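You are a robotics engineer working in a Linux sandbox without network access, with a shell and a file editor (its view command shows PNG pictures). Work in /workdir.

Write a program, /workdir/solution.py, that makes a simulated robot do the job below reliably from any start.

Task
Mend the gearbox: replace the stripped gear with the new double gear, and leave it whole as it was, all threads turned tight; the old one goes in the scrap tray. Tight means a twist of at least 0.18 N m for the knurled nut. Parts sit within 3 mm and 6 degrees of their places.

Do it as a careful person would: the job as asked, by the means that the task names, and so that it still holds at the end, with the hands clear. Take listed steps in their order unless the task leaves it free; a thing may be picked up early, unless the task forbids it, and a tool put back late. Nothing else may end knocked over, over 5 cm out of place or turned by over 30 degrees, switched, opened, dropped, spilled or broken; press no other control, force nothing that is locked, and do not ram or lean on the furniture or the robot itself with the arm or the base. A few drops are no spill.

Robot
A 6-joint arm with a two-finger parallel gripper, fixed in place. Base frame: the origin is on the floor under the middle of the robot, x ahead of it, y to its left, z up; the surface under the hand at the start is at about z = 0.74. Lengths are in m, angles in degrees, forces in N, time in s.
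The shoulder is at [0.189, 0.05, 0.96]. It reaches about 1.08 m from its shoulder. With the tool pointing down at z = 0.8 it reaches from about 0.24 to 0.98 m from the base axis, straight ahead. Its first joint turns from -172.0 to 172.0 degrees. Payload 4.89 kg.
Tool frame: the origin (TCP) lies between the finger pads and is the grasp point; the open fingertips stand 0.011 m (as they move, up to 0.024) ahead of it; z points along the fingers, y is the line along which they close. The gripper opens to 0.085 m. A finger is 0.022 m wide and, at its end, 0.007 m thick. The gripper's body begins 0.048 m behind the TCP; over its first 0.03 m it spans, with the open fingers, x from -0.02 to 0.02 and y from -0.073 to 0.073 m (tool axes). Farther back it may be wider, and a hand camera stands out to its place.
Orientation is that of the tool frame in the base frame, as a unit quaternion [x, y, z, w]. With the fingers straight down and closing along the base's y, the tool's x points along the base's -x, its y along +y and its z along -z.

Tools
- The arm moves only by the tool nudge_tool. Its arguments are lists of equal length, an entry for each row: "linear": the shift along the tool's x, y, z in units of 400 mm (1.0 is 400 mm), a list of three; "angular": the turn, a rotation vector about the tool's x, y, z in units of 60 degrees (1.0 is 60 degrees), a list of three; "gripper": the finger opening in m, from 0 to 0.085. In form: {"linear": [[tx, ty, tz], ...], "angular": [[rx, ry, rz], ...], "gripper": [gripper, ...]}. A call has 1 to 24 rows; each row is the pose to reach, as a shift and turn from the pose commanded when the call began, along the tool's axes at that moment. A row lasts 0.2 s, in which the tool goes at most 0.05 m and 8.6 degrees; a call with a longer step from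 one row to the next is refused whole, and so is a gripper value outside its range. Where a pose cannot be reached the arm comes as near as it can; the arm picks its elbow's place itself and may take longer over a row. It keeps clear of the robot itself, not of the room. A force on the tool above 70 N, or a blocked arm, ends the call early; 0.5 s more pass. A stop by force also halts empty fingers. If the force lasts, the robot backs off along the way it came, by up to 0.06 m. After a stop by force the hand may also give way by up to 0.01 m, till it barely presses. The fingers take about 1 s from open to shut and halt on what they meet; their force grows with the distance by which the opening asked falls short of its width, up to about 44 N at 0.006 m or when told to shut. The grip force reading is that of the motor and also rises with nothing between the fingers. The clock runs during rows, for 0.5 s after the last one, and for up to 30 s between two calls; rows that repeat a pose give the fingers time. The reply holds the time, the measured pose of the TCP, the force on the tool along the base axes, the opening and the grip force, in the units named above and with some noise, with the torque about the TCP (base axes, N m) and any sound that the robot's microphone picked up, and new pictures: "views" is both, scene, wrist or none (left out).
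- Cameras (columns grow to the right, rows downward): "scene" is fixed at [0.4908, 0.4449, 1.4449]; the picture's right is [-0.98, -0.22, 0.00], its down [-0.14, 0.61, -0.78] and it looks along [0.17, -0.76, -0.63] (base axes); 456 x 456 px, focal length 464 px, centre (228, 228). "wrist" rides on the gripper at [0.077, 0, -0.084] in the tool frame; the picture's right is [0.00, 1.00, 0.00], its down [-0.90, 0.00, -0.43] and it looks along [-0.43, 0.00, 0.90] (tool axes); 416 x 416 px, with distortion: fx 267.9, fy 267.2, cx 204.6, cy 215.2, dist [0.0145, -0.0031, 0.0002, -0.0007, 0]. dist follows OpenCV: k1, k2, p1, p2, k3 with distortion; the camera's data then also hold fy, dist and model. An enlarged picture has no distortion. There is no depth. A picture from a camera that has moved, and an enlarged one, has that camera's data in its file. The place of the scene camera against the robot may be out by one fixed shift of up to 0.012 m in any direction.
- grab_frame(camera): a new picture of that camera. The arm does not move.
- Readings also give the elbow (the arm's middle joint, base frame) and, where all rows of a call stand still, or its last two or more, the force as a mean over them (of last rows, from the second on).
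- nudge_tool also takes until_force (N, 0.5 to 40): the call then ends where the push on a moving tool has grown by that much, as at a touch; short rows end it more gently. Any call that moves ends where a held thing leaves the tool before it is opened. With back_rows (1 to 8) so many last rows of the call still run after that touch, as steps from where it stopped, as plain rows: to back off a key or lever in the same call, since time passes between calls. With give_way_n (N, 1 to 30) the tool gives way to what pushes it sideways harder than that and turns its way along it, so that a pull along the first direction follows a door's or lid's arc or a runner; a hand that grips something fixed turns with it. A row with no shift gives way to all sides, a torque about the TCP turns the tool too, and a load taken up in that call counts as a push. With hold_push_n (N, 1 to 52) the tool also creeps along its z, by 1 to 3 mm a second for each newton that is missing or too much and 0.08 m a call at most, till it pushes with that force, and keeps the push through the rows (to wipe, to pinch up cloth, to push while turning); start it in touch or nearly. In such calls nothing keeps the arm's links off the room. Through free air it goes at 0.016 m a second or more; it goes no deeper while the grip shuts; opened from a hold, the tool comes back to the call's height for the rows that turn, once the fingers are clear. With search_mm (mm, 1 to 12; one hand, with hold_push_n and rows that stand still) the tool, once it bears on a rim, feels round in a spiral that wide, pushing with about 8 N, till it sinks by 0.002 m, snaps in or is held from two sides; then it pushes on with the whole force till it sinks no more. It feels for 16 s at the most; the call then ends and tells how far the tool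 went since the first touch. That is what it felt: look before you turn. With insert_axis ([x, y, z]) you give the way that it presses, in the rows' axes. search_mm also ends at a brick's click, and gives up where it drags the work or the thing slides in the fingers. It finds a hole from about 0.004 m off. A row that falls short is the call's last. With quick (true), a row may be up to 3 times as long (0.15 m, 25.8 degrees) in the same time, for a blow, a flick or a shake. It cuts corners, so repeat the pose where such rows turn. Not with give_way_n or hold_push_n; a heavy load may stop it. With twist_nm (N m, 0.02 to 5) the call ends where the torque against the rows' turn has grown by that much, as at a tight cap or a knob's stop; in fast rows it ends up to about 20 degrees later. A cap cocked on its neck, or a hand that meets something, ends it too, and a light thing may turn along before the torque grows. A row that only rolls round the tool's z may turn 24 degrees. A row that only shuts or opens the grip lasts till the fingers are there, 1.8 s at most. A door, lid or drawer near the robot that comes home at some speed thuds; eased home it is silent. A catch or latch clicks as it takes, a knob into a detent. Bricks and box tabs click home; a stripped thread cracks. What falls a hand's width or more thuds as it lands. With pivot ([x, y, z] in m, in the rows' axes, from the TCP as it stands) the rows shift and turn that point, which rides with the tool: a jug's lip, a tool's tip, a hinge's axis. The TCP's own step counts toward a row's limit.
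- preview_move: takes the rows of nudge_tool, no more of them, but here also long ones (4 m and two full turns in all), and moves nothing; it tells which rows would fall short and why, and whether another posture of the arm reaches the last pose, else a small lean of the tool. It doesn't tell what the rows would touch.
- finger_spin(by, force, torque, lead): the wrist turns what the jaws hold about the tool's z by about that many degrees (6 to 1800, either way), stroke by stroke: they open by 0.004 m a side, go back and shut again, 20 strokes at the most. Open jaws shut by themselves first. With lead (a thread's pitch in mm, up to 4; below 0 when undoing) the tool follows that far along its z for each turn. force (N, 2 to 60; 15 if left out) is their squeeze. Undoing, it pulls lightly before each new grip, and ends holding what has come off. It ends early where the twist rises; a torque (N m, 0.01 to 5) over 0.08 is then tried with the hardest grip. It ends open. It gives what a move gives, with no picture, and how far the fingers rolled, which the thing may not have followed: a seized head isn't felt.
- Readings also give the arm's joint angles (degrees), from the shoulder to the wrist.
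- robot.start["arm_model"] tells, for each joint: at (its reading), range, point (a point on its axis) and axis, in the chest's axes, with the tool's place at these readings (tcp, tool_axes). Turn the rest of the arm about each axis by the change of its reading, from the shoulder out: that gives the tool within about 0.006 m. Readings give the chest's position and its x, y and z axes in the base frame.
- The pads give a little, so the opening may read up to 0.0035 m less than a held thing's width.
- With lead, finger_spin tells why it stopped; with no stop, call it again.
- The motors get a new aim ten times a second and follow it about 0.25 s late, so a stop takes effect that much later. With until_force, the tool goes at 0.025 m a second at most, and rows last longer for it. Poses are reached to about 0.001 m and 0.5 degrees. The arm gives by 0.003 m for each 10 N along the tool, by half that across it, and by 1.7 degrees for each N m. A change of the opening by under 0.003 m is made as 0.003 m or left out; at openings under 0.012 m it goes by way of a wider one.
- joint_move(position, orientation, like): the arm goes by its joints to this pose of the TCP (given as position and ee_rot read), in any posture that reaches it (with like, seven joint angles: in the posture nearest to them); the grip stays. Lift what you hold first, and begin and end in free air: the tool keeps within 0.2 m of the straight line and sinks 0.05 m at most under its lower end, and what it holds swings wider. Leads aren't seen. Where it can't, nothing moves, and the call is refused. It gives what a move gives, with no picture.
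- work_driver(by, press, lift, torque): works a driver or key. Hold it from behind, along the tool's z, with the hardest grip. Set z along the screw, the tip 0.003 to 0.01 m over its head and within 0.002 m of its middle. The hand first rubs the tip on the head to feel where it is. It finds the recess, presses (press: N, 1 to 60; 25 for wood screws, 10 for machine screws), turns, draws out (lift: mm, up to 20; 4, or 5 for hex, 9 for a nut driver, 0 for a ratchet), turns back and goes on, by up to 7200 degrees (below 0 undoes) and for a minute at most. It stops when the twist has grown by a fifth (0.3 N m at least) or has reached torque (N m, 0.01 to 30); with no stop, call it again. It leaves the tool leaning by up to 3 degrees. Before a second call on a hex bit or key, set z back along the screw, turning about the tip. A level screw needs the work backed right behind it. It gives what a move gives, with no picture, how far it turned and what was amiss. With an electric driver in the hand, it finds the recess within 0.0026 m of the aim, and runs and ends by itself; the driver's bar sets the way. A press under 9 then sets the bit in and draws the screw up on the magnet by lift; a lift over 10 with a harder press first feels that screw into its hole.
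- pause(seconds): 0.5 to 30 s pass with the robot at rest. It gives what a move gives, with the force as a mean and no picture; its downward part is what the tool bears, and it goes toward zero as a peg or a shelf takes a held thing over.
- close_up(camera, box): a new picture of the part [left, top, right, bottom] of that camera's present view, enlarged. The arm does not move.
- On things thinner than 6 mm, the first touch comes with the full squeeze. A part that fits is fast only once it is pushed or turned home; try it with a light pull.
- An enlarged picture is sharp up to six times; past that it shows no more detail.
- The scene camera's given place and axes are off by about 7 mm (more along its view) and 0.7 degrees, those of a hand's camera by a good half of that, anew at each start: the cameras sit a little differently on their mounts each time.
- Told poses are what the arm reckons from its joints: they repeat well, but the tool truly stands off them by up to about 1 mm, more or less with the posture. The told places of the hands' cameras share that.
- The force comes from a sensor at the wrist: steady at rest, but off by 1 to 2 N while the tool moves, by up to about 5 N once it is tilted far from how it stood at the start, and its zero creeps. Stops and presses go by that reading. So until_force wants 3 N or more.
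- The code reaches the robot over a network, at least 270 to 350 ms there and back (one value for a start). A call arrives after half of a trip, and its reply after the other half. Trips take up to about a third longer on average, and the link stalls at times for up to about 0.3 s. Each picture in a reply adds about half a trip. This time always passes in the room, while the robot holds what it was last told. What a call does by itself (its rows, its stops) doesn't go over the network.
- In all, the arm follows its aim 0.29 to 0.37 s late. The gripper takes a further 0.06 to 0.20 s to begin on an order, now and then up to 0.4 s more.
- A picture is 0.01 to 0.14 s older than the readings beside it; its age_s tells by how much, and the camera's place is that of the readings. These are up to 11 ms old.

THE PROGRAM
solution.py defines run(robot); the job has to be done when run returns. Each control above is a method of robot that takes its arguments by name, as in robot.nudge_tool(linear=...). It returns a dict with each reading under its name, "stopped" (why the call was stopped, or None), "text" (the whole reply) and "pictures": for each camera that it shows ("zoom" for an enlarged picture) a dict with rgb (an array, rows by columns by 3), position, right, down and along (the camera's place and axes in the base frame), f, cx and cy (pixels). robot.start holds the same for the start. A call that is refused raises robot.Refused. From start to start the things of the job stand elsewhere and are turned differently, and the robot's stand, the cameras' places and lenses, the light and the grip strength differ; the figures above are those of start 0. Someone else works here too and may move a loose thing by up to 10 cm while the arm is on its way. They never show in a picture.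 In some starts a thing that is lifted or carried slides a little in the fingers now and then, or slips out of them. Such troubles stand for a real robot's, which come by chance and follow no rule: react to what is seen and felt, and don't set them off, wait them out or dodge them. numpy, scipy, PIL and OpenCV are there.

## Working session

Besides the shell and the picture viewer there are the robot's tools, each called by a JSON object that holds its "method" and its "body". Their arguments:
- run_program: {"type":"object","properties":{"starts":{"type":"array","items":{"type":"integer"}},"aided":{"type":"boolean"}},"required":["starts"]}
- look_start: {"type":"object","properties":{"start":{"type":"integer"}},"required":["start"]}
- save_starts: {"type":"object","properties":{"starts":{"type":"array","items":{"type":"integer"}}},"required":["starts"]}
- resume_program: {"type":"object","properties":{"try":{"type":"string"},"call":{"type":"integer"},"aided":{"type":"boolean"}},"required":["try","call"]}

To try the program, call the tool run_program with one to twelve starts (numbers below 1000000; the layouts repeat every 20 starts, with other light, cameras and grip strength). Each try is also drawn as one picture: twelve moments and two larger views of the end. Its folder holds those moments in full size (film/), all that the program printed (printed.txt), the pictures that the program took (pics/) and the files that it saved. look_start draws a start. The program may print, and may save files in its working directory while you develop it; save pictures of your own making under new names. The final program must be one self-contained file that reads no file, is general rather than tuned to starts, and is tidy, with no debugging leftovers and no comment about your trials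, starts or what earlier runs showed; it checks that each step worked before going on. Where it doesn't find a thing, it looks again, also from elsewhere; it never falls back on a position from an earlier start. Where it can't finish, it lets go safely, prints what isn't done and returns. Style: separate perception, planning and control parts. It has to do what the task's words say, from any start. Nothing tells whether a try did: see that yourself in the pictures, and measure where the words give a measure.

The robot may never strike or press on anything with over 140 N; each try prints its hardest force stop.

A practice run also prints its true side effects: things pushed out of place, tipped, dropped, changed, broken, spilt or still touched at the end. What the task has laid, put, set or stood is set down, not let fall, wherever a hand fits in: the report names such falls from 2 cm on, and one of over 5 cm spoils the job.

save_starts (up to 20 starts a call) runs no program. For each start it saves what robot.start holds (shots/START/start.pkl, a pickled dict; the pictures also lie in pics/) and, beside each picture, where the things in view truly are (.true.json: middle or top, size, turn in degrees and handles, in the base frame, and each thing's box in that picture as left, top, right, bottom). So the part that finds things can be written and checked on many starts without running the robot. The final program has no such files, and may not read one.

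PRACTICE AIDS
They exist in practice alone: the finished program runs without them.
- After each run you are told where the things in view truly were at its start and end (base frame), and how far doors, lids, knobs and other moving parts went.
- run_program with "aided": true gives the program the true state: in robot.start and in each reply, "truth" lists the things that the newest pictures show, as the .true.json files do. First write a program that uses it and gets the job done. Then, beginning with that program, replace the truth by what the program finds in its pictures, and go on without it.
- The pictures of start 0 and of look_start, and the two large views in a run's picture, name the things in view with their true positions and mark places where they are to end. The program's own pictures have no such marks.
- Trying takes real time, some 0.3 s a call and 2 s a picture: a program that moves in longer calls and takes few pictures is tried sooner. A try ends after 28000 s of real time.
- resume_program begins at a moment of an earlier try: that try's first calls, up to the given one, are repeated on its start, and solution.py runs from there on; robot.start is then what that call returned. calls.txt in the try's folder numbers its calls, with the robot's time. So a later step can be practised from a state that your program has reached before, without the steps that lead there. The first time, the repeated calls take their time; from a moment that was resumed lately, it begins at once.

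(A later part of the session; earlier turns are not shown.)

```bash
cd /workdir; cat src/c_plan.py
```

```text
# ======================================================================================
# Planning
# ======================================================================================

TABLE_Z = 0.74
HOVER = 60 * MM                 # how far short of a grasp the hand stops to look
JAW_ROOM = 16 * MM              # how much wider than a part the fingers open
SHUT = 13 * MM                  # the opening of fingers that touch or push
SHOVE_RUN_UP = 24 * MM          # how far short of a part a push begins
LEANS = (-60 * DEG, 40 * DEG)   # how far the hand can lean near the board: camera up, camera down


class Grip:
    """A place to close the fingers on a part: across `width`, between two heights on its axis,
    with the fingertips at height `tips`. On a hub they must not go lower, for the wheel is there.
    The hand can be turned about the axis in steps of `period`, and set off along the part's x by `offsets`."""

    def __init__(self, width, low, high, tips, period=30 * DEG, hub=False, offsets=(0,)):
        self.width, self.low, self.high, self.tips = np.array([width, low, high, tips]) * MM
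        self.period, self.hub, self.offsets = period, hub, np.array(offsets) * MM

    def contact(self, tool):
        """The length of the line of contact with the pads, for a tool pose in the part's frame."""
        line = tool.inv().apply(np.outer(np.linspace(self.low, self.high, 21), UP))
        on_pad = (np.abs(line[:, 0]) < 10.5 * MM) & (line[:, 2] < fingertip(self.width) - 0.5 * MM)
        return on_pad.mean() * (self.high - self.low)


class Part:
    """A loose part: how it looks, how it is gripped, where it belongs, and where it is.
    It is fitted with the first of its grips."""

    def __init__(self, name, shape, colour, grips, seat, pin_top):
        self.name, self.shape, self.colour, self.grips = name, shape, colour, grips
        self.seat = seat                    # its place in the gearbox
        self.entry = pin_top - seat[2]      # how far above its seat it meets its pin
        self.seated = True
        self.pose = None                    # where it rests, if that is known
        self.last_place = None              # where it was, if not
        self.tumbled = False                # it may lie any way up
        self.shunned = []                   # hand yaws at which the fingers met something

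    def rest(self, pose, seated=False):
        self.pose, self.seated, self.tumbled, self.shunned = pose, seated, False, []

    def lose(self, place, tumbled):
        self.pose, self.seated, self.last_place = None, False, place
        self.tumbled |= tumbled


class Hold:
    """A part in the hand: by which grip, and its pose in the tool frame."""

    def __init__(self, part, grip, pose):
        self.part, self.grip, self.pose = part, grip, pose
        self.doubtful = False

    @property
    def square(self):
        """Whether the part can be fitted like this, by an upright hand."""
        return self.grip is self.part.grips[0] and not self.doubtful and abs(self.pose.p[0]) < 15 * MM \
            and (hand_pose([0, 0, 0], 0) * self.pose).tilt < 3.5 * DEG

    def corners(self, tool):
        return (tool * self.pose).apply(self.part.shape.corners)


def make_parts():
    """The two nuts, the bridge, the output gear, the stripped gear and the new gear."""
    wheel, bar = Grip(55.5, 0, 8, 1.3), Grip(28, 0, 8, 1.3, np.pi, offsets=range(-60, 61, 20))
    nuts = [Part("knurled nut", NUT_SHAPE, BLACK, [Grip(26, 4, 14, 3)], seat, STUD_TOP) for seat in NUT_SEATS]
    bridge = Part("bearing bridge", BRIDGE_SHAPE, METAL, [bar], BRIDGE_SEAT, STUD_TOP)
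    output = Part("output gear", OUTPUT_SHAPE, BLUE, [Grip(14, 8, 26, 11, hub=True), wheel], OUTPUT_SEAT, AXLE_TOP)
    old, new = (Part(name, DOUBLE_SHAPE, colour, [Grip(23, 8, 20, 9.7, SMALL_PITCH, hub=True), wheel],
                     DOUBLE_SEAT, AXLE_TOP) for name, colour in (("stripped gear", ORANGE), ("new double gear", GREEN)))
    new.seated = False
    return nuts, bridge, output, old, new


class Bench:
    """What is known about the things on the table."""

    def __init__(self):
        self.board_z = TABLE_Z + BOARD_THICKNESS
        self.board = self.frame = self.tray = None
        self.plan = self.bare = None        # a grid over the board, and where it is bare
        self.fixtures = []
        self.nuts, self.bridge, self.output, self.old, self.new = make_parts()
        self.parts = [*self.nuts, self.bridge, self.output, self.old, self.new]

    @property
    def plate_z(self):
        return self.board_z + PLATE_ABOVE_BOARD

    @property
    def safe_z(self):
        """The height above which nothing on the board is in the way."""
        return self.plate_z + GEARBOX_TOP + 8 * MM

    def seat(self, part):
        return self.frame * Pose(part.seat)

    def place_board(self, board):
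        self.board = board.at_height(self.board_z)
        self.plan = Plan(board.p, 0.42, self.board_z, 1.5 * MM)

    def place_gearbox(self, frame):
        self.frame = frame
        for part in self.parts:
            if part.seated:
                part.pose = self.seat(part)

    def things(self, *skip):
        """What stands on the board besides the parts to skip, as (colour, convex point set)."""
        things = [(GREY, solid) for solid in self.fixtures]
        groups = [(self.frame, BLACK, [GEARBOX_BASE]), (self.frame, METAL, GEARBOX_METAL),
                  (self.frame, BRASS, [MOTOR_PINION]), (self.tray, RED, TRAY_SOLIDS)]
        groups += [(part.pose, part.colour, part.shape.bulk) for part in self.parts if part not in skip]
        return things + [(colour, pose.apply(solid)) for pose, colour, solids in groups
                         if pose is not None for solid in solids]

    def at_gearbox(self, part):
        """Whether a part is in the gearbox, lies on it or leans on it."""
        corners = part.pose.apply(part.shape.corners)
        return beyond(self.frame, PLATE_SIZE, corners).min() < 3 * MM and corners[:, 2].max() > self.plate_z - 8 * MM

    def in_tray(self, part):
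        return self.tray is not None and beyond(self.tray, TRAY_SIZE, part.pose.p) < -8 * MM \
            and part.pose.apply(part.shape.corners)[:, 2].min() < self.board_z + 12 * MM

    def on_stud(self, part):
        return part in self.nuts and part.pose.tilt < 12 * DEG and any(
            apart(part.pose.p, self.seat(nut).p) < 4 * MM for nut in self.nuts) \
            and 25 * MM < part.pose.p[2] - self.plate_z < STUD_TOP + 2 * MM

    def floor(self, part):
        """The height at which a part would lie flat, where it is."""
        return self.board_z + TRAY_FLOOR * self.in_tray(part)

    def lies_flat(self, part):
        return part.pose.tilt < 9 * DEG and abs(part.pose.p[2] - self.floor(part)) < 2.5 * MM

    def settle(self, part, pose):
        """Takes a roughly measured pose; a part that is about level, or about on its seat, is so."""
        part.pose, part.tumbled = level(pose.p, pose.yaw) if pose.tilt < 7 * DEG else pose, True
        if self.lies_flat(part):
            part.pose = level([*pose.p[:2], self.floor(part)], pose.yaw)
        elif part not in self.nuts and pose.tilt < 6 * DEG and np.linalg.norm(pose.p - self.seat(part).p) < 2 * MM:
            part.rest(self.seat(part), seated=True)

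    def likely_places(self, picture, pixels, last):
        """The points that pixels show on the gearbox, on the board or just off it, nearest to `last` first."""
        points = []
        for pixel in pixels:
            high = picture.cast(self.plate_z + 15 * MM, pixel)
            on_gearbox = beyond(self.frame, PLATE_SIZE, high) < 0
            points.append(high if on_gearbox else picture.cast(self.board_z + 10 * MM, pixel))
        return sorted((point for point in points if beyond(self.board, BOARD_SIZE, point) < 40 * MM),
                      key=lambda point: apart(point, self.frame.p if last is None else last))


class Relief:
    """The height of whatever stands on the table. What is beside the board is not known, and
    is taken to rise with the distance from it."""

    MARGINS = np.array([8, 5, 3, 1.5]) * MM

    def __init__(self, bench, *skip):
        self.plan = plan = bench.plan
        off = beyond(bench.board, BOARD_SIZE + 12 * MM, plan.points)
        ground = np.where(off < 0, 0, 1.4 * np.maximum(off - 30 * MM, 0) - BOARD_THICKNESS) + bench.board_z
        tops = np.zeros(ground.shape, np.float32)
        for solid in sorted((solid for _, solid in bench.things(*skip)), key=lambda solid: solid[:, 2].max()):
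            fill(tops, plan.cells(solid), solid[:, 2].max())
        for part in skip:
            if part.seated:     # its own pin is inside it
                fill(tops, plan.cells(part.pose.apply(stretch(circle(5 * MM), 0, 0))), part.pose.p[2])
        self.heights = np.maximum(ground, tops).astype(np.float32)
        self.grown = np.dstack([cv2.dilate(self.heights, disc(round(margin / plan.cell))) for margin in self.MARGINS])

    def room(self, points):
        """How much room the points have to their sides, up to the widest margin; 0 for none."""
        return self.MARGINS[np.all(points[:, 2:] > self.plan.read(self.grown, points), axis=0)].max(initial=0)


class Reach:
    """Which poses the arm can take in its present posture, from the robot's arm model."""

    MARGIN = 13 * DEG
    LOWEST_WRIST = TABLE_Z + 0.15       # keeps the wrist's housings above everything on the board

    def __init__(self, start):
        model = start["arm_model"]
        chest = Pose(start["chest position"], Rotation.from_matrix(np.transpose(start["chest axes"])))
        used = [i for i, (low, high) in enumerate(model["range"]) if high > low]
        self.rest = np.array(model["at"])[used] * DEG
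        self.limits = np.array(model["range"])[used] * DEG + [self.MARGIN, -self.MARGIN]
        self.points = chest.apply(np.array(model["point"])[used])
        self.axes = chest.rot.apply(np.array(model["axis"])[used])
        self.tool = chest * Pose(model["tcp"], Rotation.from_matrix(np.transpose(model["tool_axes"])))
        self.base = self.points[0]

    def forward(self, joints):
        """The tool's pose, its Jacobian and a point on each joint's axis."""
        link, columns = Pose(), []
        for point, axis, turn in zip(self.points, self.axes, joints - self.rest):
            columns.append((link.apply(point), link.rot.apply(axis)))
            rot = Rotation.from_rotvec(axis * turn)
            link = link * Pose(point - rot.apply(point), rot)
        tool = link * self.tool
        jacobian = np.array([[*np.cross(axis, tool.p - point), *axis] for point, axis in columns]).T
        return tool, jacobian, np.array([point for point, _ in columns])

    def inward(self, point):
        """The direction from a point towards the robot."""
        return np.arctan2(self.base[1] - point[1], self.base[0] - point[0])

    def twist(self, tool):
        """How far the hand is rolled from having its camera towards the robot."""
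        return wrap(tool.yaw - self.inward(tool.p))

    def allows(self, tool):
        joints = self.rest.copy()
        joints[0] += wrap(self.inward(tool.p) - self.inward(self.tool.p))
        joints[-1] -= self.twist(tool) - self.twist(self.tool)
        for _ in range(25):
            joints = np.clip(joints, *self.limits.T)
            pose, jacobian, points = self.forward(joints)
            error = pose.change_to(tool)
            if np.linalg.norm(error) < 0.5 * MM:
                return points[-3:-1, 2].min() > self.LOWEST_WRIST
            joints += np.clip(jacobian.T @ np.linalg.solve(jacobian @ jacobian.T + 1e-4 * np.eye(6), error),
                              -0.4, 0.4)
        return False

    def first(self, candidates):
        return next((tool for tool in candidates if self.allows(tool)), None)

    def span(self, z):
        """How far from the first joint's axis an upright hand can be at a height."""
        return next(radius for radius in np.arange(1.2, 0, -0.01)
                    if self.allows(hand_pose([self.base[0] + radius, self.base[1], z], np.pi)))


class Planner:
    """Chooses the hand's poses: to look, to grip, to set down, to fit, and on the way there."""

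    def __init__(self, bench, reach, camera):
        self.bench, self.reach, self.camera = bench, reach, camera
        housing = camera.apply(stretch(rectangle(54 * MM, 54 * MM), -30 * MM, 5 * MM))
        wrist = stretch(circle(47 * MM, corners=8), -0.3, -0.1)

        def hand(*openings):
            return spread([solid for opening in openings for solid in hand_solids(opening)] + [housing, wrist], 4 * MM)

        self.span = reach.span(bench.safe_z + 50 * MM) - 10 * MM
        self.open_hand, self.shut_hand = hand(FULL_OPENING), hand(SHUT)
        self.hands = {grip: hand(grip.width, grip.width + JAW_ROOM) for part in bench.parts for grip in part.grips}

    @property
    def working_yaw(self):
        """The hand's yaw at the gearbox: fingers closing across it, the wrist near mid range."""
        return self.easier(self.bench.frame, 0.0)

    def easier(self, pose, turn):
        """Of the two hand yaws in line with a pose's own plus `turn`, the one that twists the wrist less."""
        return min((pose.yaw + turn, pose.yaw + turn + np.pi),
                   key=lambda yaw: abs(self.reach.twist(hand_pose(pose.p, yaw))))

    def route(self, start, target, hold):
        """Waypoints over everything on the board; the last is the target, or above it if it is low.
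        A slanting hand goes upright on the way."""
        poses = [start, target]
        if max(slant(start), slant(target)) > 30 * DEG:
            poses[1:1] = [hand_pose(pose.p, pose.yaw) for pose in poses]
        hang = [pose.p[2] - hold.corners(pose)[:, 2].min() for pose in poses if hold]
        least_z = self.bench.safe_z + max([fingertip(0.0) + 3 * MM] + hang)
        if start.is_near(target.at_height(start.p[2]), 6 * MM, 10 * DEG):
            return [target.at_height(max(target.p[2], min(start.p[2], least_z)))]
        return [self.within_reach(pose.at_height(max(pose.p[2], least_z))) for pose in poses]

    def within_reach(self, pose):
        """The pose, drawn in towards the robot as far as needed."""
        inward = heading(self.reach.inward(pose.p))
        return self.reach.first(pose.shifted(inward * d) for d in np.arange(0, 0.16, 0.01)) or pose

    # ---- views

    def view(self, target, yaw, height, back, side=0.0, lean=0.0):
        """The tool pose that puts the camera `height` above a point, `back` from it along its own yaw."""
        place = target + UP * height + back * heading(yaw) + side * heading(yaw + np.pi / 2)
        return hand_pose(place, yaw, lean) * Pose(-self.camera.p)

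    def overview(self, target, yaw, height):
        """A reachable pose from which the camera sees far around a point, or None."""
        return self.reach.first(self.view(target, yaw, rise, rise * np.tan(lean + 11 * DEG), lean=lean)
                                for rise in height * np.array([1, 0.85, 0.7]) for lean in np.arange(0, 41, 8) * DEG)

    def board_views(self):
        """Views of the board: the whole of it first, then each end from nearer by, then from higher up."""
        board = self.bench.board
        yaw = self.easier(board, np.pi / 2)
        for along, turn, height in ((0, 0, 0.47), (0.18, 25, 0.36), (-0.18, -25, 0.36), (0, 30, 0.55)):
            pose = self.overview(board.apply([along, 0, 0]), yaw + turn * DEG, height)
            if pose is not None:
                yield pose

    def gearbox_view(self):
        return self.reach.first(self.view(self.bench.frame.p, self.working_yaw, 0.175, 0.07, side)
                                for side in (0, 0.04, -0.04, 0.08, -0.08))

    def calibration_views(self):
        """Views of the plate that differ in yaw, in height and in sideways place."""
        centre, yaw = self.bench.frame.p, self.working_yaw
        way = -np.sign(self.reach.twist(hand_pose(centre, yaw))) or 1.0
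        views = [(2, 0.25, 0.045, 0.0), (1, 0.35, 0.05, 0.0), (1, 0.18, 0.03, 0.0),
                 (0, 0.25, 0.045, 0.085), (0, 0.25, 0.045, -0.085)]
        poses = [self.view(centre, yaw + way * quarters * np.pi / 2, height, back, side)
                 for quarters, height, back, side in views]
        return [pose for pose in poses if self.reach.allows(pose)]

    def inspection_views(self, point):
        """Up to four slanting views of a point, from as different sides as the arm can manage."""
        relief, views = Relief(self.bench), []
        height = max(self.bench.safe_z + 0.12 - point[2], 0.19)
        for twist in np.arange(-135, 136, 22.5) * DEG:
            poses = (self.view(point, self.reach.inward(point) + twist, height, height * np.tan(lean + 36 * DEG),
                               lean=lean) for lean in np.array([0, 8, 16]) * DEG)
            views.append(self.reach.first(pose for pose in poses if relief.room(pose.apply(self.open_hand)) > 5 * MM))
        views = [view for view in views if view is not None]
        return [views[i] for i in np.unique(np.rint(np.linspace(0, len(views) - 1, 4)).astype(int))] if views else []

    # ---- gripping

    def grasp(self, part, present):
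        """The best tool pose and hold to pick a part up with, or None. The hand is square to the part
        if it can be; else the part is held so that it can be set down as nearly upright as possible."""
        relief, best = Relief(self.bench, part), (np.inf, None)
        for cost, grip, yaw, pitch in sorted(self.grasp_turns(part, present), key=lambda option: option[0]):
            if cost >= best[0]:
                break
            if not self.reach.allows(part.pose * backed_off(hand_pose([0, 0, 0], yaw, pitch), HOVER)):
                continue
            for extra, on_part in self.grasp_places(grip, yaw, pitch):
                if cost + extra >= best[0]:
                    break
                tool = part.pose * on_part
                room = relief.room(tool.apply(self.hands[grip]))
                room = room and min(room, relief.room(backed_off(tool, 25 * MM).apply(self.hands[grip])))
                total_cost = cost + extra + (Relief.MARGINS[0] - room) / MM
                if room and total_cost < best[0]:
                    if not (self.reach.allows(tool) and self.reach.allows(tool.raised(25 * MM))):
                        break
                    best = total_cost, (tool, Hold(part, grip, on_part.inv()))
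        return best[1]

    def grasp_turns(self, part, present):
        """The ways to turn the hand against a part, as (cost, grip, yaw, pitch) in the part's frame."""
        for grip in part.grips:
            for yaw, pitch in itertools.product(np.arange(0, 2 * np.pi - 1e-6, grip.period),
                                                np.arange(-180, 180, 4) * DEG):
                tool = part.pose * hand_pose([0, 0, 0], yaw, pitch)
                askew = np.arcsin(min(abs(tool.rot.apply([0, 1, 0])[2]), 1))
                if slant(tool) > 1e-3 - LEANS[0] or askew > 40 * DEG:
                    continue
                cost = 4 * (bool(pitch) or grip is not part.grips[0]) + 2 * (grip is not part.grips[0])
                cost += 15 * abs(pitch - np.clip(pitch, *LEANS)) + 2 * abs(pitch) + 2 * slant(tool) + 3 * askew
                cost += 0.3 * abs(self.reach.twist(tool)) + 0.5 * abs(wrap(tool.yaw - present.yaw))
                cost += 5 * sum(abs(wrap(tool.yaw - other, np.pi)) < 25 * DEG for other in part.shunned)
                if part.shape.oblong:
                    cost += abs(self.reach.twist(self.bench.seat(part) * hand_pose([0, 0, 0], yaw)))
                yield cost, grip, yaw, pitch

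    def grasp_places(self, grip, yaw, pitch):
        """The ways to lay the pads on a grip, as (cost, tool pose in the part's frame), cheapest first."""
        middle, places = (grip.low + grip.high) / 2, []
        for aside, back in itertools.product(np.arange(-9, 10, 3) * MM, np.arange(-3, 9.1, 1.5) * MM):
            tool = hand_pose(UP * middle, yaw, pitch) * Pose([aside, 0, middle - grip.tips - back - fingertip(grip.width)])
            contact = grip.contact(tool)
            if contact < 3.5 * MM or (grip.hub and tool.apply(self.hands[grip])[:, 2].min() < grip.tips - 0.6 * MM):
                continue
            cost = 0.5 * max(8 - contact / MM, 0) + 0.1 * (abs(aside) + abs(back)) / MM
            places += [(cost + 6 * bool(x) + 0.03 * abs(x) / MM, tool.shifted([x, 0, 0])) for x in grip.offsets]
        return sorted(places, key=lambda place: place[0])

    def shove(self, part):
        """The ends of a level stroke of the shut fingers that pushes a part to where it can be gripped, or None."""
        bench, relief, options = self.bench, Relief(self.bench, part), []
        fixed = Relief(bench, *(loose for loose in bench.parts if not loose.seated))
        body = part.pose.apply(spread(part.shape.bulk, 6 * MM))
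        middle = body.mean(axis=0)
        for turn, aside in itertools.product(range(0, 360, 90 if part.shape.oblong else 30), (0, 8 * MM, -8 * MM)):
            way, yaw = heading(part.pose.yaw + turn * DEG), self.easier(part.pose, (turn + 90) * DEG)
            along = (body - middle) @ way
            heel = body[along < along.min() + 6 * MM, 2]
            tips = middle + way * (along.min() - SHOVE_RUN_UP) + np.cross(UP, way) * aside
            tips[2] = max(heel.min() + 2 * MM, heel.max() - 6 * MM)
            start = backed_off(hand_pose(tips, yaw), fingertip(SHUT))
            cost = 0.1 * abs(aside) / MM + 5 * sum(abs(wrap(yaw - other, np.pi)) < 25 * DEG for other in part.shunned)
            for length in np.arange(0, 0.15, 8 * MM):
                shift = way * max(length - 0.6 * SHOVE_RUN_UP, 0)
                if not relief.room(start.shifted(way * length).apply(self.shut_hand)) \
                        or beyond(bench.board, BOARD_SIZE, middle + shift) > -20 * MM:
                    break
                cost += 20 * np.mean(fixed.plan.read(fixed.heights, body + shift) > body[:, 2] + 3 * MM)
                if length > SHOVE_RUN_UP:
                    lying = level(middle + shift, part.pose.yaw).at_height(bench.board_z)
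                    gain = np.mean([self.room_to_grip(r, part.grips[0], lying) for r in (relief, fixed)]) / MM
                    options.append((cost + 0.02 * length / MM - gain, start, start.shifted(way * length)))
        return next((stroke for _, *stroke in sorted(options, key=lambda option: option[0])
                     if all(self.reach.allows(tool) for tool in stroke)), None)

    def room_to_grip(self, relief, grip, pose):
        """The most room that an upright hand has at a part that lies flat."""
        return max(relief.room((pose * hand_pose([x, 0, grip.tips + fingertip(grip.width)], yaw)).apply(self.hands[grip]))
                   for x in grip.offsets for yaw in np.arange(0, np.pi, max(grip.period, 45 * DEG)))

    # ---- setting down

    def parking(self, hold, present):
        """The tool pose that sets the held part on bare board near its seat, as upright as the hand
        can turn it, where an upright hand can reach it; or None."""
        bench, plan, hand = self.bench, self.bench.plan, self.hands[hold.grip]
        relief = Relief(bench, hold.part)
        bare = bench.bare & (np.abs(relief.heights - bench.board_z) < 1 * MM)
        spare = cv2.distanceTransform(bare.astype(np.uint8), cv2.DIST_L2, 3) * plan.cell
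        near = np.linalg.norm((plan.points - self.reach.base)[..., :2], axis=-1) < self.span
        places = plan.points[::6, ::6][(near & (spare > 15 * MM))[::6, ::6]]
        body = hold.pose.apply(spread(hold.part.shape.bulk, 6 * MM))
        leans = np.arange(LEANS[0], LEANS[1] + 1e-3, 1 * DEG)
        ideal = 0.0 if hold.square else min(leans, key=lambda lean: (hand_pose([0, 0, 0], 0, lean) * hold.pose).tilt)
        options = []
        for yaw, lean in itertools.product(self.working_yaw + np.arange(0, 360, 30) * DEG,
                                           {ideal, 0.9 * ideal, 0.75 * ideal}):
            tool = hand_pose([0, 0, 0], yaw, lean)
            points = tool.apply(np.vstack([body, hand[hand[:, 2] > -20 * MM]]))
            low = points[points[:, 2] < points[:, 2].min() + 20 * MM]
            margins = plan.read(spare, places[:, None] + low).min(axis=1)
            wanted = 28 * MM if (tool * hold.pose).tilt < 45 * DEG else 60 * MM     # for a leaning hand to come
            costs = 10 * np.linalg.norm(places - bench.seat(hold.part).p, axis=1) + 40 * np.maximum(wanted - margins, 0)
            found = 0
            for i in np.argsort(costs)[margins[np.argsort(costs)] > 5 * MM]:
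                there = tool.shifted(places[i] + UP * (0.1 * MM - low[:, 2].min()))
                if relief.room(there.raised(0.5 * MM).apply(hand)) > 5 * MM:
                    turning = 0.3 * abs(self.reach.twist(there)) + 0.2 * abs(wrap(yaw - present.yaw))
                    options.append((costs[i] + turning + 20 * (there * hold.pose).tilt, there))
                    found += 1
                    if found == 3:
                        break
        return self.reach.first(tool for _, tool in sorted(options, key=lambda option: option[0]))

    def tray_place(self, hold):
        """The tool pose that sets the held part in the middle of the tray, or None."""
        relief = Relief(self.bench, hold.part)
        tools = [hand_pose(self.bench.tray.p + UP * TRAY_FLOOR, self.working_yaw + turn * DEG) * Pose(-hold.pose.p)
                 for turn in (0, 45, -45, 90, -90, 135, -135)]
        return self.reach.first(sorted(tools, key=lambda tool: -relief.room(tool.apply(self.hands[hold.grip]))))

    def seating(self, hold, mate_phase):
        """The upright tool pose at which the held part is on its seat. A gear is turned to mesh
        with the small gear beside it, which has a tooth towards `mate_phase`."""
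        frame, yaw = self.bench.frame, self.working_yaw
        now = (hand_pose([0, 0, 0], yaw) * hold.pose).yaw
        if hold.part.shape.oblong:
            yaw += wrap(frame.yaw - now)
        elif mate_phase is not None:
            ahead = (mate_phase - frame.yaw) * SMALL_TEETH
            yaw += wrap(frame.yaw + np.pi + (np.pi - ahead) / BIG_TEETH - now, BIG_PITCH)
        return hand_pose(self.bench.seat(hold.part).p, yaw) * Pose(-hold.pose.p)
```

```bash
cd /workdir; cat src/d_control.py
```

```text
# ======================================================================================
# Control
# ======================================================================================

MOST_ROWS = 24      # in one call


class Dropped(Setback):
    """The held part has left the fingers."""


class Arm:
    """Moves the tool to poses in the base frame, keeping track of the pose last commanded."""

    def __init__(self, robot, reach):
        self.robot, self.reach = robot, reach
        self.read(robot.start)
        self.resync()
        self.grip = min(self.opening, FULL_OPENING)
        self.held_width = None

    def read(self, reply):
        self.pose = Pose(reply["position"], Rotation.from_quat(reply["ee_rot"]))
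        self.opening = reply["opening"]
        self.stopped = reply["stopped"] or ""

    def resync(self):
        self.aim, self.readings = self.pose, 1

    def send(self, poses, **options):
        """One call of rows. After a free move, the measured pose refines the commanded one."""
        steps = [self.aim.inv() * pose for pose in poses]
        self.read(self.robot.nudge_tool(
            linear=[(step.p / 0.4).tolist() for step in steps],
            angular=[(step.rot.as_rotvec() / (60 * DEG)).tolist() for step in steps],
            gripper=[float(self.grip)] * len(steps), **options))
        self.aim = poses[-1]
        short = not self.pose.is_near(self.aim, 4 * MM, 2.5 * DEG)
        if self.stopped or short or set(options) - {"until_force"}:
            self.resync()
        else:
            self.readings += 1
            self.aim = self.aim.varied(self.aim.change_to(self.pose) / min(self.readings, 5))
        if self.held_width and (self.opening < self.held_width - 4.5 * MM or "left the tool" in self.stopped):
            self.held_width = None
            raise Dropped("the part has left the fingers")
        return not self.stopped and not short

    def line(self, target, step):
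        """The rows, of at most `step`, that go straight to a pose."""
        change = self.aim.change_to(target)
        count = int(np.ceil(max(np.linalg.norm(change[:3]) / step, np.linalg.norm(change[3:]) / (8 * DEG), 1)))
        return [self.aim.varied(change * (row + 1) / count) for row in range(count)]

    def travel(self, target, step):
        """Goes straight to a pose; tells whether it got there."""
        poses = self.line(target, step) + [target]
        return all(self.send(poses[row:row + MOST_ROWS]) for row in range(0, len(poses), MOST_ROWS))

    def move(self, target):
        """A move through free air, turning the way that the wrist's range allows."""
        twists = self.reach.twist(self.aim), self.reach.twist(target)
        legs = [target]
        if abs(twists[1] - twists[0]) > 150 * DEG:
            half = Pose((self.aim.p + target.p) / 2, target.rot)
            legs.insert(0, half.turned(np.mean(twists) - self.reach.twist(half)))
        step = 20 * MM if self.held_width else 40 * MM
        for leg in legs:
            if not self.travel(leg, step) and (self.stopped or not self.travel(leg, step / 2)):
                raise Setback(f"the arm did not get where it was sent ({self.stopped or 'out of reach'})")

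    def feel(self, target, step=2 * MM, force=4.0, **options):
        """Goes slowly towards a pose, in one call; tells whether it met something on the way."""
        step = max(step, np.linalg.norm(target.p - self.aim.p) / (MOST_ROWS - 0.5))
        return not self.send(self.line(target, step), until_force=force, **options)

    def search(self):
        """Presses lightly and feels round for the hole."""
        self.send([self.aim] * 3, hold_push_n=8, search_mm=4)

    def twirl(self, axis, angle, push=True):
        """Turns the hand about an upright axis, pressing down lightly if asked."""
        count = int(np.ceil(abs(angle) / (8 * DEG)))
        poses = [level(axis, angle * (row + 1) / count) * Pose(-axis) * self.aim for row in range(count)]
        self.send(poses, **({"hold_push_n": 3, "give_way_n": 3} if push else {}))

    def set_fingers(self, opening):
        self.held_width = None
        if abs(opening - self.opening) > 1.5 * MM or opening != self.grip:
            self.grip = opening
            self.send([self.aim] * 3)

    def close_on(self, width):
        """Shuts the fingers; tells whether they hold something about that wide."""
        self.set_fingers(0.0)
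        if -3.5 * MM < self.opening - width < 2.5 * MM:
            self.held_width = width
        return self.held_width is not None

    def spin(self, turns, torque, width):
        """Turns a nut stroke by stroke, following its thread; gives the turns made."""
        reply = self.robot.finger_spin(by=360 * turns, force=30, torque=torque,
                                       lead=float(np.copysign(THREAD_PITCH_MM, turns)))
        self.read(reply)
        self.resync()
        holding = abs(self.opening - width) < 3 * MM
        self.held_width, self.grip = (width, 0.0) if holding else (None, min(self.opening, FULL_OPENING))
        return abs(reply["fingers rolled"]) / 360


class Eyes:
    """Takes pictures with the hand camera and the scene camera."""

    def __init__(self, robot, arm):
        self.robot, self.arm = robot, arm
        self.lens = robot.start["pictures"]["wrist"]
        self.camera = arm.pose.inv() * told_camera(self.lens)       # in the tool frame
        self.mount, self.gains = Pose(), np.ones(3)

    def scene(self):
        size = self.robot.start["pictures"]["scene"]["rgb"].shape[0]
        return Picture(self.robot.close_up(camera="scene", box=[0, 0, size, size])["pictures"]["zoom"])

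    def look(self, points=None):
        """A picture from the hand camera, enlarged on the points if there are any."""
        size = self.lens["rgb"].shape[0]
        left, top, side = 0, 0, size
        if points is not None:
            local = (self.arm.pose * self.camera * self.mount).inv().apply(points)
            pixels = local[:, :2] / np.maximum(local[:, 2:], 0.02) * self.lens["f"]
            pixels = np.clip(pixels + [self.lens["cx"], self.lens["cy"]], 0, size)
            side = int(np.clip(np.ptp(pixels, axis=0).max(), size / 5, size))
            corner = (pixels.min(axis=0) + pixels.max(axis=0) - side) / 2
            left, top = (int(c) for c in np.clip(corner, 0, size - side))
        shot = self.robot.close_up(camera="wrist", box=[left, top, left + side, top + side])
        hand = [self.arm.pose.apply(solid) for solid in hand_solids(self.arm.opening)]
        return Picture(shot["pictures"]["zoom"], self.mount, hand, self.gains)
```

```bash
cd /workdir; cat src/e_job.py
```

```text
# ======================================================================================
# The job
# ======================================================================================

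TRIES = 12                  # attempts at one step
TIGHTENING_TORQUE = 0.3     # N m


class Job:
    """Works through the steps. Before each attempt at one it takes stock of where everything is,
    and a step counts as done only when that shows it."""

    def __init__(self, robot):
        reach = Reach(robot.start)
        self.refused = robot.Refused
        self.arm = Arm(robot, reach)
        self.eyes = Eyes(robot, self.arm)
        self.bench = bench = Bench()
        self.planner = Planner(bench, reach, self.eyes.camera)
        self.hold = None            # the part in the hand
        self.close_view = None      # the latest picture of the gearbox
        self.measured = self.stock_taken = False

        def off(name, part):
            return f"take off {name}", lambda: not bench.at_gearbox(part), lambda: self.take_off(part)

        def on(name, part):
            return f"fit {name}", lambda: part.seated, lambda: self.put_on(part)

        self.steps = [
            off("the first nut", bench.nuts[0]),
            off("the second nut", bench.nuts[1]),
            off("the bridge", bench.bridge),
            off("the output gear", bench.output),
            ("put the stripped gear in the scrap tray", self.is_scrapped, self.scrap),
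            on("the new gear", bench.new),
            on("the output gear", bench.output),
            on("the bridge", bench.bridge),
            on("and tighten the first nut", bench.nuts[1]),
            on("and tighten the second nut", bench.nuts[0]),
            ("leave the stripped gear in the scrap tray", self.is_scrapped, self.scrap),
        ]

    def work(self):
        while self.steps:
            name, done, attempt = self.steps[0]
            self.persist(done, attempt)
            print(f"Done: {name}.")
            self.steps.pop(0)

    def persist(self, done, attempt):
        for tries_left in reversed(range(TRIES + 1)):
            try:
                if not self.stock_taken:
                    self.take_stock()
                if done():
                    return
                if tries_left:
                    self.stock_taken = False
                    attempt()
            except (Setback, self.refused) as setback:
                print(f"Setback: {setback}.")
        raise Trouble("too many attempts have failed")

    def withdraw(self):
        """Sets down whatever is held, and takes the hand up and away."""
        arm = self.arm
        with contextlib.suppress(Trouble, self.refused):
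            self.empty_hand()
        with contextlib.suppress(Trouble, self.refused):
            if arm.held_width:
                arm.feel(arm.aim.at_height(self.bench.board_z), 3 * MM)
                self.let_go(arm.opening)
        with contextlib.suppress(Trouble, self.refused):
            arm.move(self.planner.within_reach(arm.aim.at_height(max(arm.aim.p[2], self.bench.safe_z + 0.12))))

    # ---- getting about

    def go(self, target, opening=None):
        """Moves to a pose over everything on the board, and feels its way down to it.
        The fingers change their opening only once the hand is up."""
        arm = self.arm
        *waypoints, last = self.planner.route(arm.aim, target, self.hold)
        for pose in waypoints:
            if not pose.is_near(arm.aim, 3 * MM, 2 * DEG):
                arm.move(pose)
        arm.grip = opening or arm.grip
        arm.move(last)
        if opening:
            arm.set_fingers(opening)
        if not last.is_near(target, 0.5 * MM, 1 * DEG) and arm.feel(target, 5 * MM, 8.0):
            arm.move(last)
            raise Setback("something is in the way")

    def look_from(self, view, points=None):
        self.go(view, FULL_OPENING)
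        return self.eyes.look(points)

    # ---- finding out where things are

    def take_stock(self):
        self.empty_hand()
        if not self.measured:
            self.measure()
        self.sight_gearbox()
        bench, picture = self.bench, self.survey()
        for part in bench.parts:
            if part.pose and not part.seated and not self.is_there(part, picture):
                part.lose(part.pose.p, tumbled=False)
        for part in bench.parts:
            if part.pose is None:
                self.find(part)
        bench.fixtures = bench.fixtures or find_fixtures(picture, bench.board, bench.things())
        self.stock_taken = True

    def survey(self):
        """Looks at the whole board, for the tray and the bare places."""
        bench = self.bench
        for view in self.planner.board_views():
            picture = self.look_from(view)
            if bench.bare is None:
                board, whole = find_board(picture, bench.board_z)
                bench.place_board(board if whole else bench.board)
            bench.bare = bench.plan.lay(picture, TEAL.mask(picture)) > 0.8
            bench.tray = find_tray(picture, bench.board, bench.tray)
            if bench.tray:
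                return picture
        raise Trouble("the scrap tray is not to be seen")

    def find_board(self):
        """Finds the board with the scene camera, or else by looking round, and sets the colours by it."""
        bench, planner = self.bench, self.planner
        board, _ = find_board(self.eyes.scene(), bench.board_z)
        for azimuth in np.array([-40, -10, 20, 50, -70]) * DEG:
            target = planner.reach.base * [1, 1, 0] + 0.65 * heading(azimuth) + UP * bench.board_z
            view = None if board else planner.overview(target, azimuth + np.pi, 0.45)
            if view:
                board, _ = find_board(self.look_from(view), bench.board_z)
        for _ in range(4 if board else 0):
            bench.place_board(board)
            for view in itertools.islice(planner.board_views(), 1):
                picture = self.look_from(view)
                seen, whole = find_board(picture, bench.board_z)
                board = seen or board
                if whole:
                    bench.place_board(board)
                    self.eyes.gains *= white_balance(picture, board)
                    return
        raise Trouble("the project board is not to be seen")

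    def find_gearbox(self):
        bench = self.bench
        for view in self.planner.board_views():
            picture = self.look_from(view)
            frame = find_gearbox(picture, bench.board)
            if frame and self.measured:
                frame = level(frame.p, bench.frame.yaw + wrap(frame.yaw - bench.frame.yaw, np.pi))
            elif frame:
                frame = face_output_gear(picture, frame)
            if frame:
                return bench.place_gearbox(frame)
        raise Trouble("the gearbox is not to be seen")

    def measure(self):
        """Calibrates the hand camera on the gearbox's plate, whose height it feels by a touch on the bridge."""
        bench, arm, planner = self.bench, self.arm, self.planner
        self.find_board()
        self.find_gearbox()
        around = PLATE_SHAPE.surroundings(bench.frame, 18 * MM)
        pictures = [self.look_from(view, around) for view in planner.calibration_views()]
        if len(pictures) < 3:
            raise Trouble("the gearbox is out of reach")
        _, frame, agreement = calibrate(pictures, bench.frame)
        if agreement < 0.6:
            raise Setback("the pictures of the gearbox do not agree")
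        top = frame.apply([-35 * MM, 0, BRIDGE_SEAT[2] + BRIDGE_SHAPE.height])
        touch = backed_off(hand_pose(top, planner.working_yaw), fingertip(SHUT))
        self.go(touch.raised(22 * MM), SHUT)
        met = arm.feel(touch.raised(-10 * MM), 1.5 * MM, 3.0)
        rise = arm.pose.p[2] - touch.p[2]
        arm.move(touch.raised(35 * MM))
        if not met or abs(rise) > 7 * MM:
            raise Setback("the bridge is not where it was seen")
        bench.board_z += rise
        bench.place_board(bench.board)
        self.eyes.mount, frame, _ = calibrate(pictures, frame.raised(rise))
        bench.place_gearbox(frame)
        self.sight_gearbox()
        if not frame.is_near(bench.frame, 3 * MM, 2 * DEG):
            raise Setback("the gearbox has been moved")
        self.measured = True

    def sight_gearbox(self):
        """Measures the gearbox's pose from close by; if it is not plainly there, seeks it first."""
        bench = self.bench
        for least in (0.85, GOOD_FIT):
            view = self.planner.gearbox_view()
            if view is None:
                raise Trouble("the gearbox is out of reach")
            self.close_view = self.look_from(view, PLATE_SHAPE.surroundings(bench.frame, 12 * MM))
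            frame, agreement = fit(self.close_view, PLATE_SHAPE, METAL, bench.frame, 10 * MM,
                                   hidden_by=gearbox_works(bench.frame))
            if agreement > least:
                return bench.place_gearbox(frame)
            self.find_gearbox()
        raise Setback("the gearbox could not be measured")

    def evidence(self, part, picture):
        bench = self.bench
        return evidence(picture, part.colour, bench.board, bench.things(part), bench.board_z + 12 * MM)

    def is_there(self, part, picture):
        return shows(picture, self.evidence(part, picture), part.shape, part.pose)

    def is_home(self, part):
        """Whether the picture of the gearbox shows a gear or the bridge on its seat."""
        seat = self.bench.seat(part)
        above = [solid for _, solid in self.bench.things(part) if solid[:, 2].max() > seat.p[2] + 4 * MM]
        colour = ANY_SHADE if part.colour is METAL else part.colour
        pose, agreement = fit(self.close_view, part.shape, colour, seat, 4 * MM, hidden_by=above, holes=False)
        return agreement > (GOOD_FIT if colour is ANY_SHADE else 0.4) and apart(pose.p, seat.p) < 2.2 * MM

    def small_teeth(self):
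        """The direction of a tooth of the double gear's small wheel, in the gearbox."""
        return tooth_phase(self.close_view, BRIGHT, self.bench.frame.apply(DOUBLE_SEAT + UP * DOUBLE_SHAPE.height))

    def find(self, part):
        """Looks for a part on its seat, flat on the board, and any way up anywhere."""
        bench, last = self.bench, part.last_place
        near_gearbox = last is not None and beyond(bench.frame, PLATE_SIZE, last) < 30 * MM
        if near_gearbox and part not in bench.nuts and self.is_home(part):
            return part.rest(bench.seat(part), seated=True)
        for view in self.planner.board_views():
            picture = self.look_from(view)
            signs = self.evidence(part, picture)
            if not part.tumbled:
                for pose in find_footprints(picture, part.shape, signs > 0, bench.board_z, bench.board.p, 0.36):
                    if beyond(bench.board, BOARD_SIZE, pose.p) < 0 < beyond(bench.frame, PLATE_SIZE, pose.p):
                        return part.rest(pose)
            points = bench.likely_places(picture, find_blobs(picture, signs, part.shape, bench.board_z), last)
            for point in points[:3] + ([last * [1, 1, 0] + UP * bench.plate_z] if near_gearbox else []):
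                if self.inspect(part, point):
                    return
        raise Trouble(f"the {part.name} is not to be seen")

    def inspect(self, part, point):
        """Looks at a point from several sides; tells whether that showed how the part lies there."""
        bench = self.bench
        around = stretch(circle(part.shape.radius + 25 * MM), -15 * MM, 25 * MM) + point
        pictures = [self.look_from(view, around) for view in self.planner.inspection_views(point)]
        pose = len(pictures) > 1 and locate(pictures, part.shape, part.colour, bench.board, bench.things(part), point)
        if pose:
            bench.settle(part, pose)
        return bool(pose)

    def check_grip(self):
        """Measures how the part sits in the fingers; tells whether the picture showed that well."""
        hold, tool = self.hold, self.arm.pose
        guess, shape, colour = tool * hold.pose, hold.part.shape, hold.part.colour
        if colour is METAL and beyond(self.bench.frame, PLATE_SIZE, guess.p) < 0:
            colour = ANY_SHADE
        picture = self.eyes.look(shape.surroundings(guess, 8 * MM))
        pose = measure_held(picture, shape, colour, guess, tool.rot.apply([0, 1, 0]))
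        if pose:
            hold.pose = tool.inv() * pose
        return bool(pose)

    # ---- taking hold and letting go

    def pick_up(self, part):
        """Takes a part from where it is and lifts it; a nut on a stud is unscrewed for that."""
        arm = self.arm
        tool, hold = self.aim_at(part)
        if arm.feel(tool, 3 * MM, 5.0):
            part.shunned.append(tool.yaw)
            arm.move(backed_off(tool, HOVER))
            raise Setback(f"the fingers met something at the {part.name}")
        pose, threaded = part.pose, self.bench.on_stud(part)
        part.lose(pose.p, tumbled=part.seated)
        if not (self.unscrew(hold.grip.width) if threaded else arm.close_on(hold.grip.width)):
            part.tumbled = True
            self.let_go(hold.grip.width)
            raise Setback(f"the {part.name} did not come into the grip")
        if not threaded:
            hold.pose = arm.pose.inv() * pose
            hold.pose.p[1] = hold.pose.p[1] - hold.pose.apply(UP * hold.grip.low)[1]
        self.hold = hold
        self.lift()

    def aim_at(self, part):
        """Plans a grasp and goes to just short of it; a part that lies flat is measured from there."""
        if part.seated and part.shape is DOUBLE_SHAPE:
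            part.pose = level(part.pose.p, self.small_teeth())
        hover = None
        while True:
            grasp = self.planner.grasp(part, self.arm.aim)
            if grasp is None:
                self.shove(part)
                raise Setback(f"the {part.name} lay where the hand could not grip it")
            measured = hover is not None
            hover = backed_off(grasp[0], HOVER)
            self.go(hover, grasp[1].grip.width + JAW_ROOM)
            if measured or not self.bench.lies_flat(part):
                return grasp
            picture = self.eyes.look(part.shape.surroundings(part.pose, 20 * MM))
            pose = measure_flat(picture, part.shape, part.colour, part.pose.p)
            if pose is None:
                there = self.is_there(part, picture)
                if there and part.tumbled:
                    grasp[1].doubtful = True
                    return grasp
                part.lose(part.pose.p, tumbled=there)
                raise Setback(f"the {part.name} does not lie as it did")
            part.pose = pose

    def shove(self, part):
        """Pushes a part gently out of a tight place, if there is a way to."""
        arm, stroke = self.arm, self.planner.shove(part)
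        part.lose(part.pose.p, tumbled=True)
        if stroke:
            start, end = stroke
            part.shunned.append(start.yaw)
            self.go(start, SHUT)
            arm.feel(end, 4 * MM, 4.5)
            part.lose(part.last_place + arm.aim.p - start.p, tumbled=True)
            arm.move(arm.aim.shifted(5 * MM * (start.p - end.p) / apart(start.p, end.p)))

    def unscrew(self, width):
        """Undoes the nut between the fingers; tells whether it has come off and is held."""
        for _ in range(NUT_TURNS):
            self.arm.spin(-2, 1.0, width)
            if "come off" in self.arm.stopped or "nothing" in self.arm.stopped:
                return self.arm.held_width is not None
        return False

    def lift(self):
        """Raises the held part clear of the pins, without lifting the gearbox with it."""
        arm, bench, hold = self.arm, self.bench, self.hold
        corners = hold.corners(arm.aim)
        z = arm.aim.p[2] + 25 * MM
        if beyond(bench.frame, PLATE_SIZE, corners).min() < 0:
            z = arm.aim.p[2] + bench.plate_z + STUD_TOP + 6 * MM - corners[:, 2].min()
        for _ in range(4):
            if arm.aim.p[2] > z - 1 * MM or not arm.feel(arm.aim.at_height(z), 2.5 * MM, 7.0, give_way_n=3):
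                return
        hold.part.lose(corners.mean(axis=0), tumbled=True)
        self.let_go(hold.grip.width)
        raise Setback(f"the {hold.part.name} sticks")

    def let_go(self, width):
        self.hold = None
        self.arm.set_fingers(min(width + JAW_ROOM, FULL_OPENING))
        self.arm.move(backed_off(self.arm.aim, HOVER))

    def set_down(self, tool):
        """Lowers the held part till it touches, and lets go if that is at about the tool pose given."""
        arm, bench, hold = self.arm, self.bench, self.hold
        self.go(tool.raised(40 * MM))
        met = arm.feel(tool.raised(12 * MM), 4 * MM) or arm.feel(tool.raised(-9 * MM), 1.5 * MM)
        pose = arm.pose * hold.pose
        if not met or arm.pose.p[2] - tool.p[2] > 7 * MM:
            bench.bare &= np.linalg.norm(bench.plan.points[..., :2] - pose.p[:2], axis=-1) > 30 * MM
            arm.move(tool.raised(40 * MM))
            raise Setback(f"the {hold.part.name} found no level place")
        if pose.tilt > 10 * DEG or (hold.part.tumbled and not hold.square):
            hold.part.lose(pose.p, tumbled=True)
        else:
            hold.part.rest(level(pose.p, pose.yaw))
            hold.part.pose = hold.part.pose.at_height(bench.floor(hold.part))
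        self.let_go(hold.grip.width)

    def empty_hand(self):
        """Sets the held part down on bare board, or takes note that it has slipped out."""
        if self.hold and not self.arm.held_width:
            self.hold.part.lose((self.arm.pose * self.hold.pose).p, tumbled=True)
            self.hold = None
        if self.hold:
            tool = self.planner.parking(self.hold, self.arm.aim)
            if tool is None:
                raise Trouble(f"there is no free place for the {self.hold.part.name}")
            self.set_down(tool)

    # ---- taking apart

    def take_off(self, part):
        self.pick_up(part)
        self.empty_hand()

    def scrap(self):
        self.pick_up(self.bench.old)
        if not self.hold.square:
            return self.empty_hand()
        tool = self.planner.tray_place(self.hold)
        if tool is None:
            raise Trouble("the scrap tray is out of reach")
        self.set_down(tool)

    def is_scrapped(self):
        """Whether the stripped gear is in the tray: set down there, unless it can no longer be gripped."""
        old = self.bench.old
        return self.bench.in_tray(old) and not (old.tumbled and self.planner.grasp(old, self.arm.aim))

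    # ---- putting together

    def put_on(self, part):
        """Picks a part up and fits it. One that is not held squarely is set down for a new grip."""
        bench = self.bench
        mate_phase = None
        if part is bench.new:
            mate_phase = tooth_phase(self.close_view, BRASS, bench.frame.apply(PINION_TOP))
        elif part is bench.output:
            mate_phase = self.small_teeth()
        self.pick_up(part)
        if self.hold.square and self.check_grip() and self.hold.square:
            self.go(self.planner.seating(self.hold, mate_phase).raised(part.entry + 9 * MM))
            self.check_grip()
            if self.hold.square:
                fasten = self.screw_on if part in bench.nuts else self.slide_on
                return fasten(part, self.planner.seating(self.hold, mate_phase))
        self.empty_hand()

    def slide_on(self, part, tool):
        """Lowers the held part over its pin and onto its seat."""
        arm = self.arm
        self.go(tool.raised(part.entry + 8 * MM))
        gap = np.inf
        for attempt in range(8):
            met = arm.feel(arm.aim.at_height(tool.p[2] - 9 * MM), 1.5 * MM, 7.0, give_way_n=2)
            gap, before = arm.pose.p[2] - tool.p[2], gap
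            if not met or gap > part.entry + 3 * MM:
                break
            if gap < 3.5 * MM:
                if before - gap > 0.7 * MM and attempt < 7:
                    continue
                part.lose(self.bench.seat(part).p, tumbled=True)
                return self.let_go(self.hold.grip.width)
            if before - gap > 1 * MM:
                continue
            if gap > part.entry - 3 * MM or part.shape.oblong:
                arm.search()
            else:
                arm.move(arm.aim.raised(2.5 * MM))
                arm.twirl(self.bench.seat(part).p, 0.35 * BIG_PITCH, push=False)
        self.lift()
        raise Setback(f"the {part.name} does not go down on its seat")

    def screw_on(self, nut, tool):
        """Starts the held nut on its stud; once a light pull shows that its thread has caught, turns it tight."""
        arm = self.arm
        self.go(tool.raised(nut.entry + 6 * MM))
        for attempt in range(4):
            met = arm.feel(arm.aim.at_height(tool.p[2] + nut.entry - 7 * MM), 1 * MM, 4.0, give_way_n=2)
            gap = arm.pose.p[2] - tool.p[2]
            if not met or gap > nut.entry + 4 * MM:
                break
            if gap > nut.entry or attempt % 2:
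                arm.search()
            axis = (arm.pose * self.hold.pose).p
            arm.twirl(axis, -100 * DEG)
            if arm.feel(arm.aim.raised(4 * MM), 1 * MM, 3.5):
                return self.tighten(nut, axis)
            arm.twirl(axis, 100 * DEG, push=False)
        self.lift()
        raise Setback("the nut's thread does not catch")

    def tighten(self, nut, axis):
        """Runs a started nut down its thread. It is tight if it takes the torque at the thread's end."""
        arm, seat, grip = self.arm, self.bench.seat(nut), self.hold.grip
        self.hold = None
        nut.lose(seat.p, tumbled=True)
        arm.set_fingers(grip.width + JAW_ROOM)
        turns, ending = 0.0, ""
        for _ in range(NUT_TURNS):
            tips = seat.p[2] + max(NUT_TURNS - turns, 0) * THREAD_PITCH_MM * MM + grip.tips
            arm.move(backed_off(hand_pose([*axis[:2], tips], arm.aim.yaw), fingertip(grip.width)))
            turns += arm.spin(2, TIGHTENING_TORQUE, grip.width)
            axis, ending = arm.pose.p, arm.stopped
            if "torque asked for" in ending or "nothing" in ending:
                break
        tight = "torque asked for" in ending and turns > NUT_TURNS - 1.5
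        if tight:
            nut.rest(seat, seated=True)
        self.let_go(grip.width)
        if not tight:
            raise Setback("the nut did not run down its thread")


def run(robot):
    job = Job(robot)
    try:
        job.work()
    except Trouble as trouble:
        print(f"Stopped: {trouble}. Not done: " + "; ".join(name for name, _, _ in job.steps) + ".")
    finally:
        job.withdraw()
```

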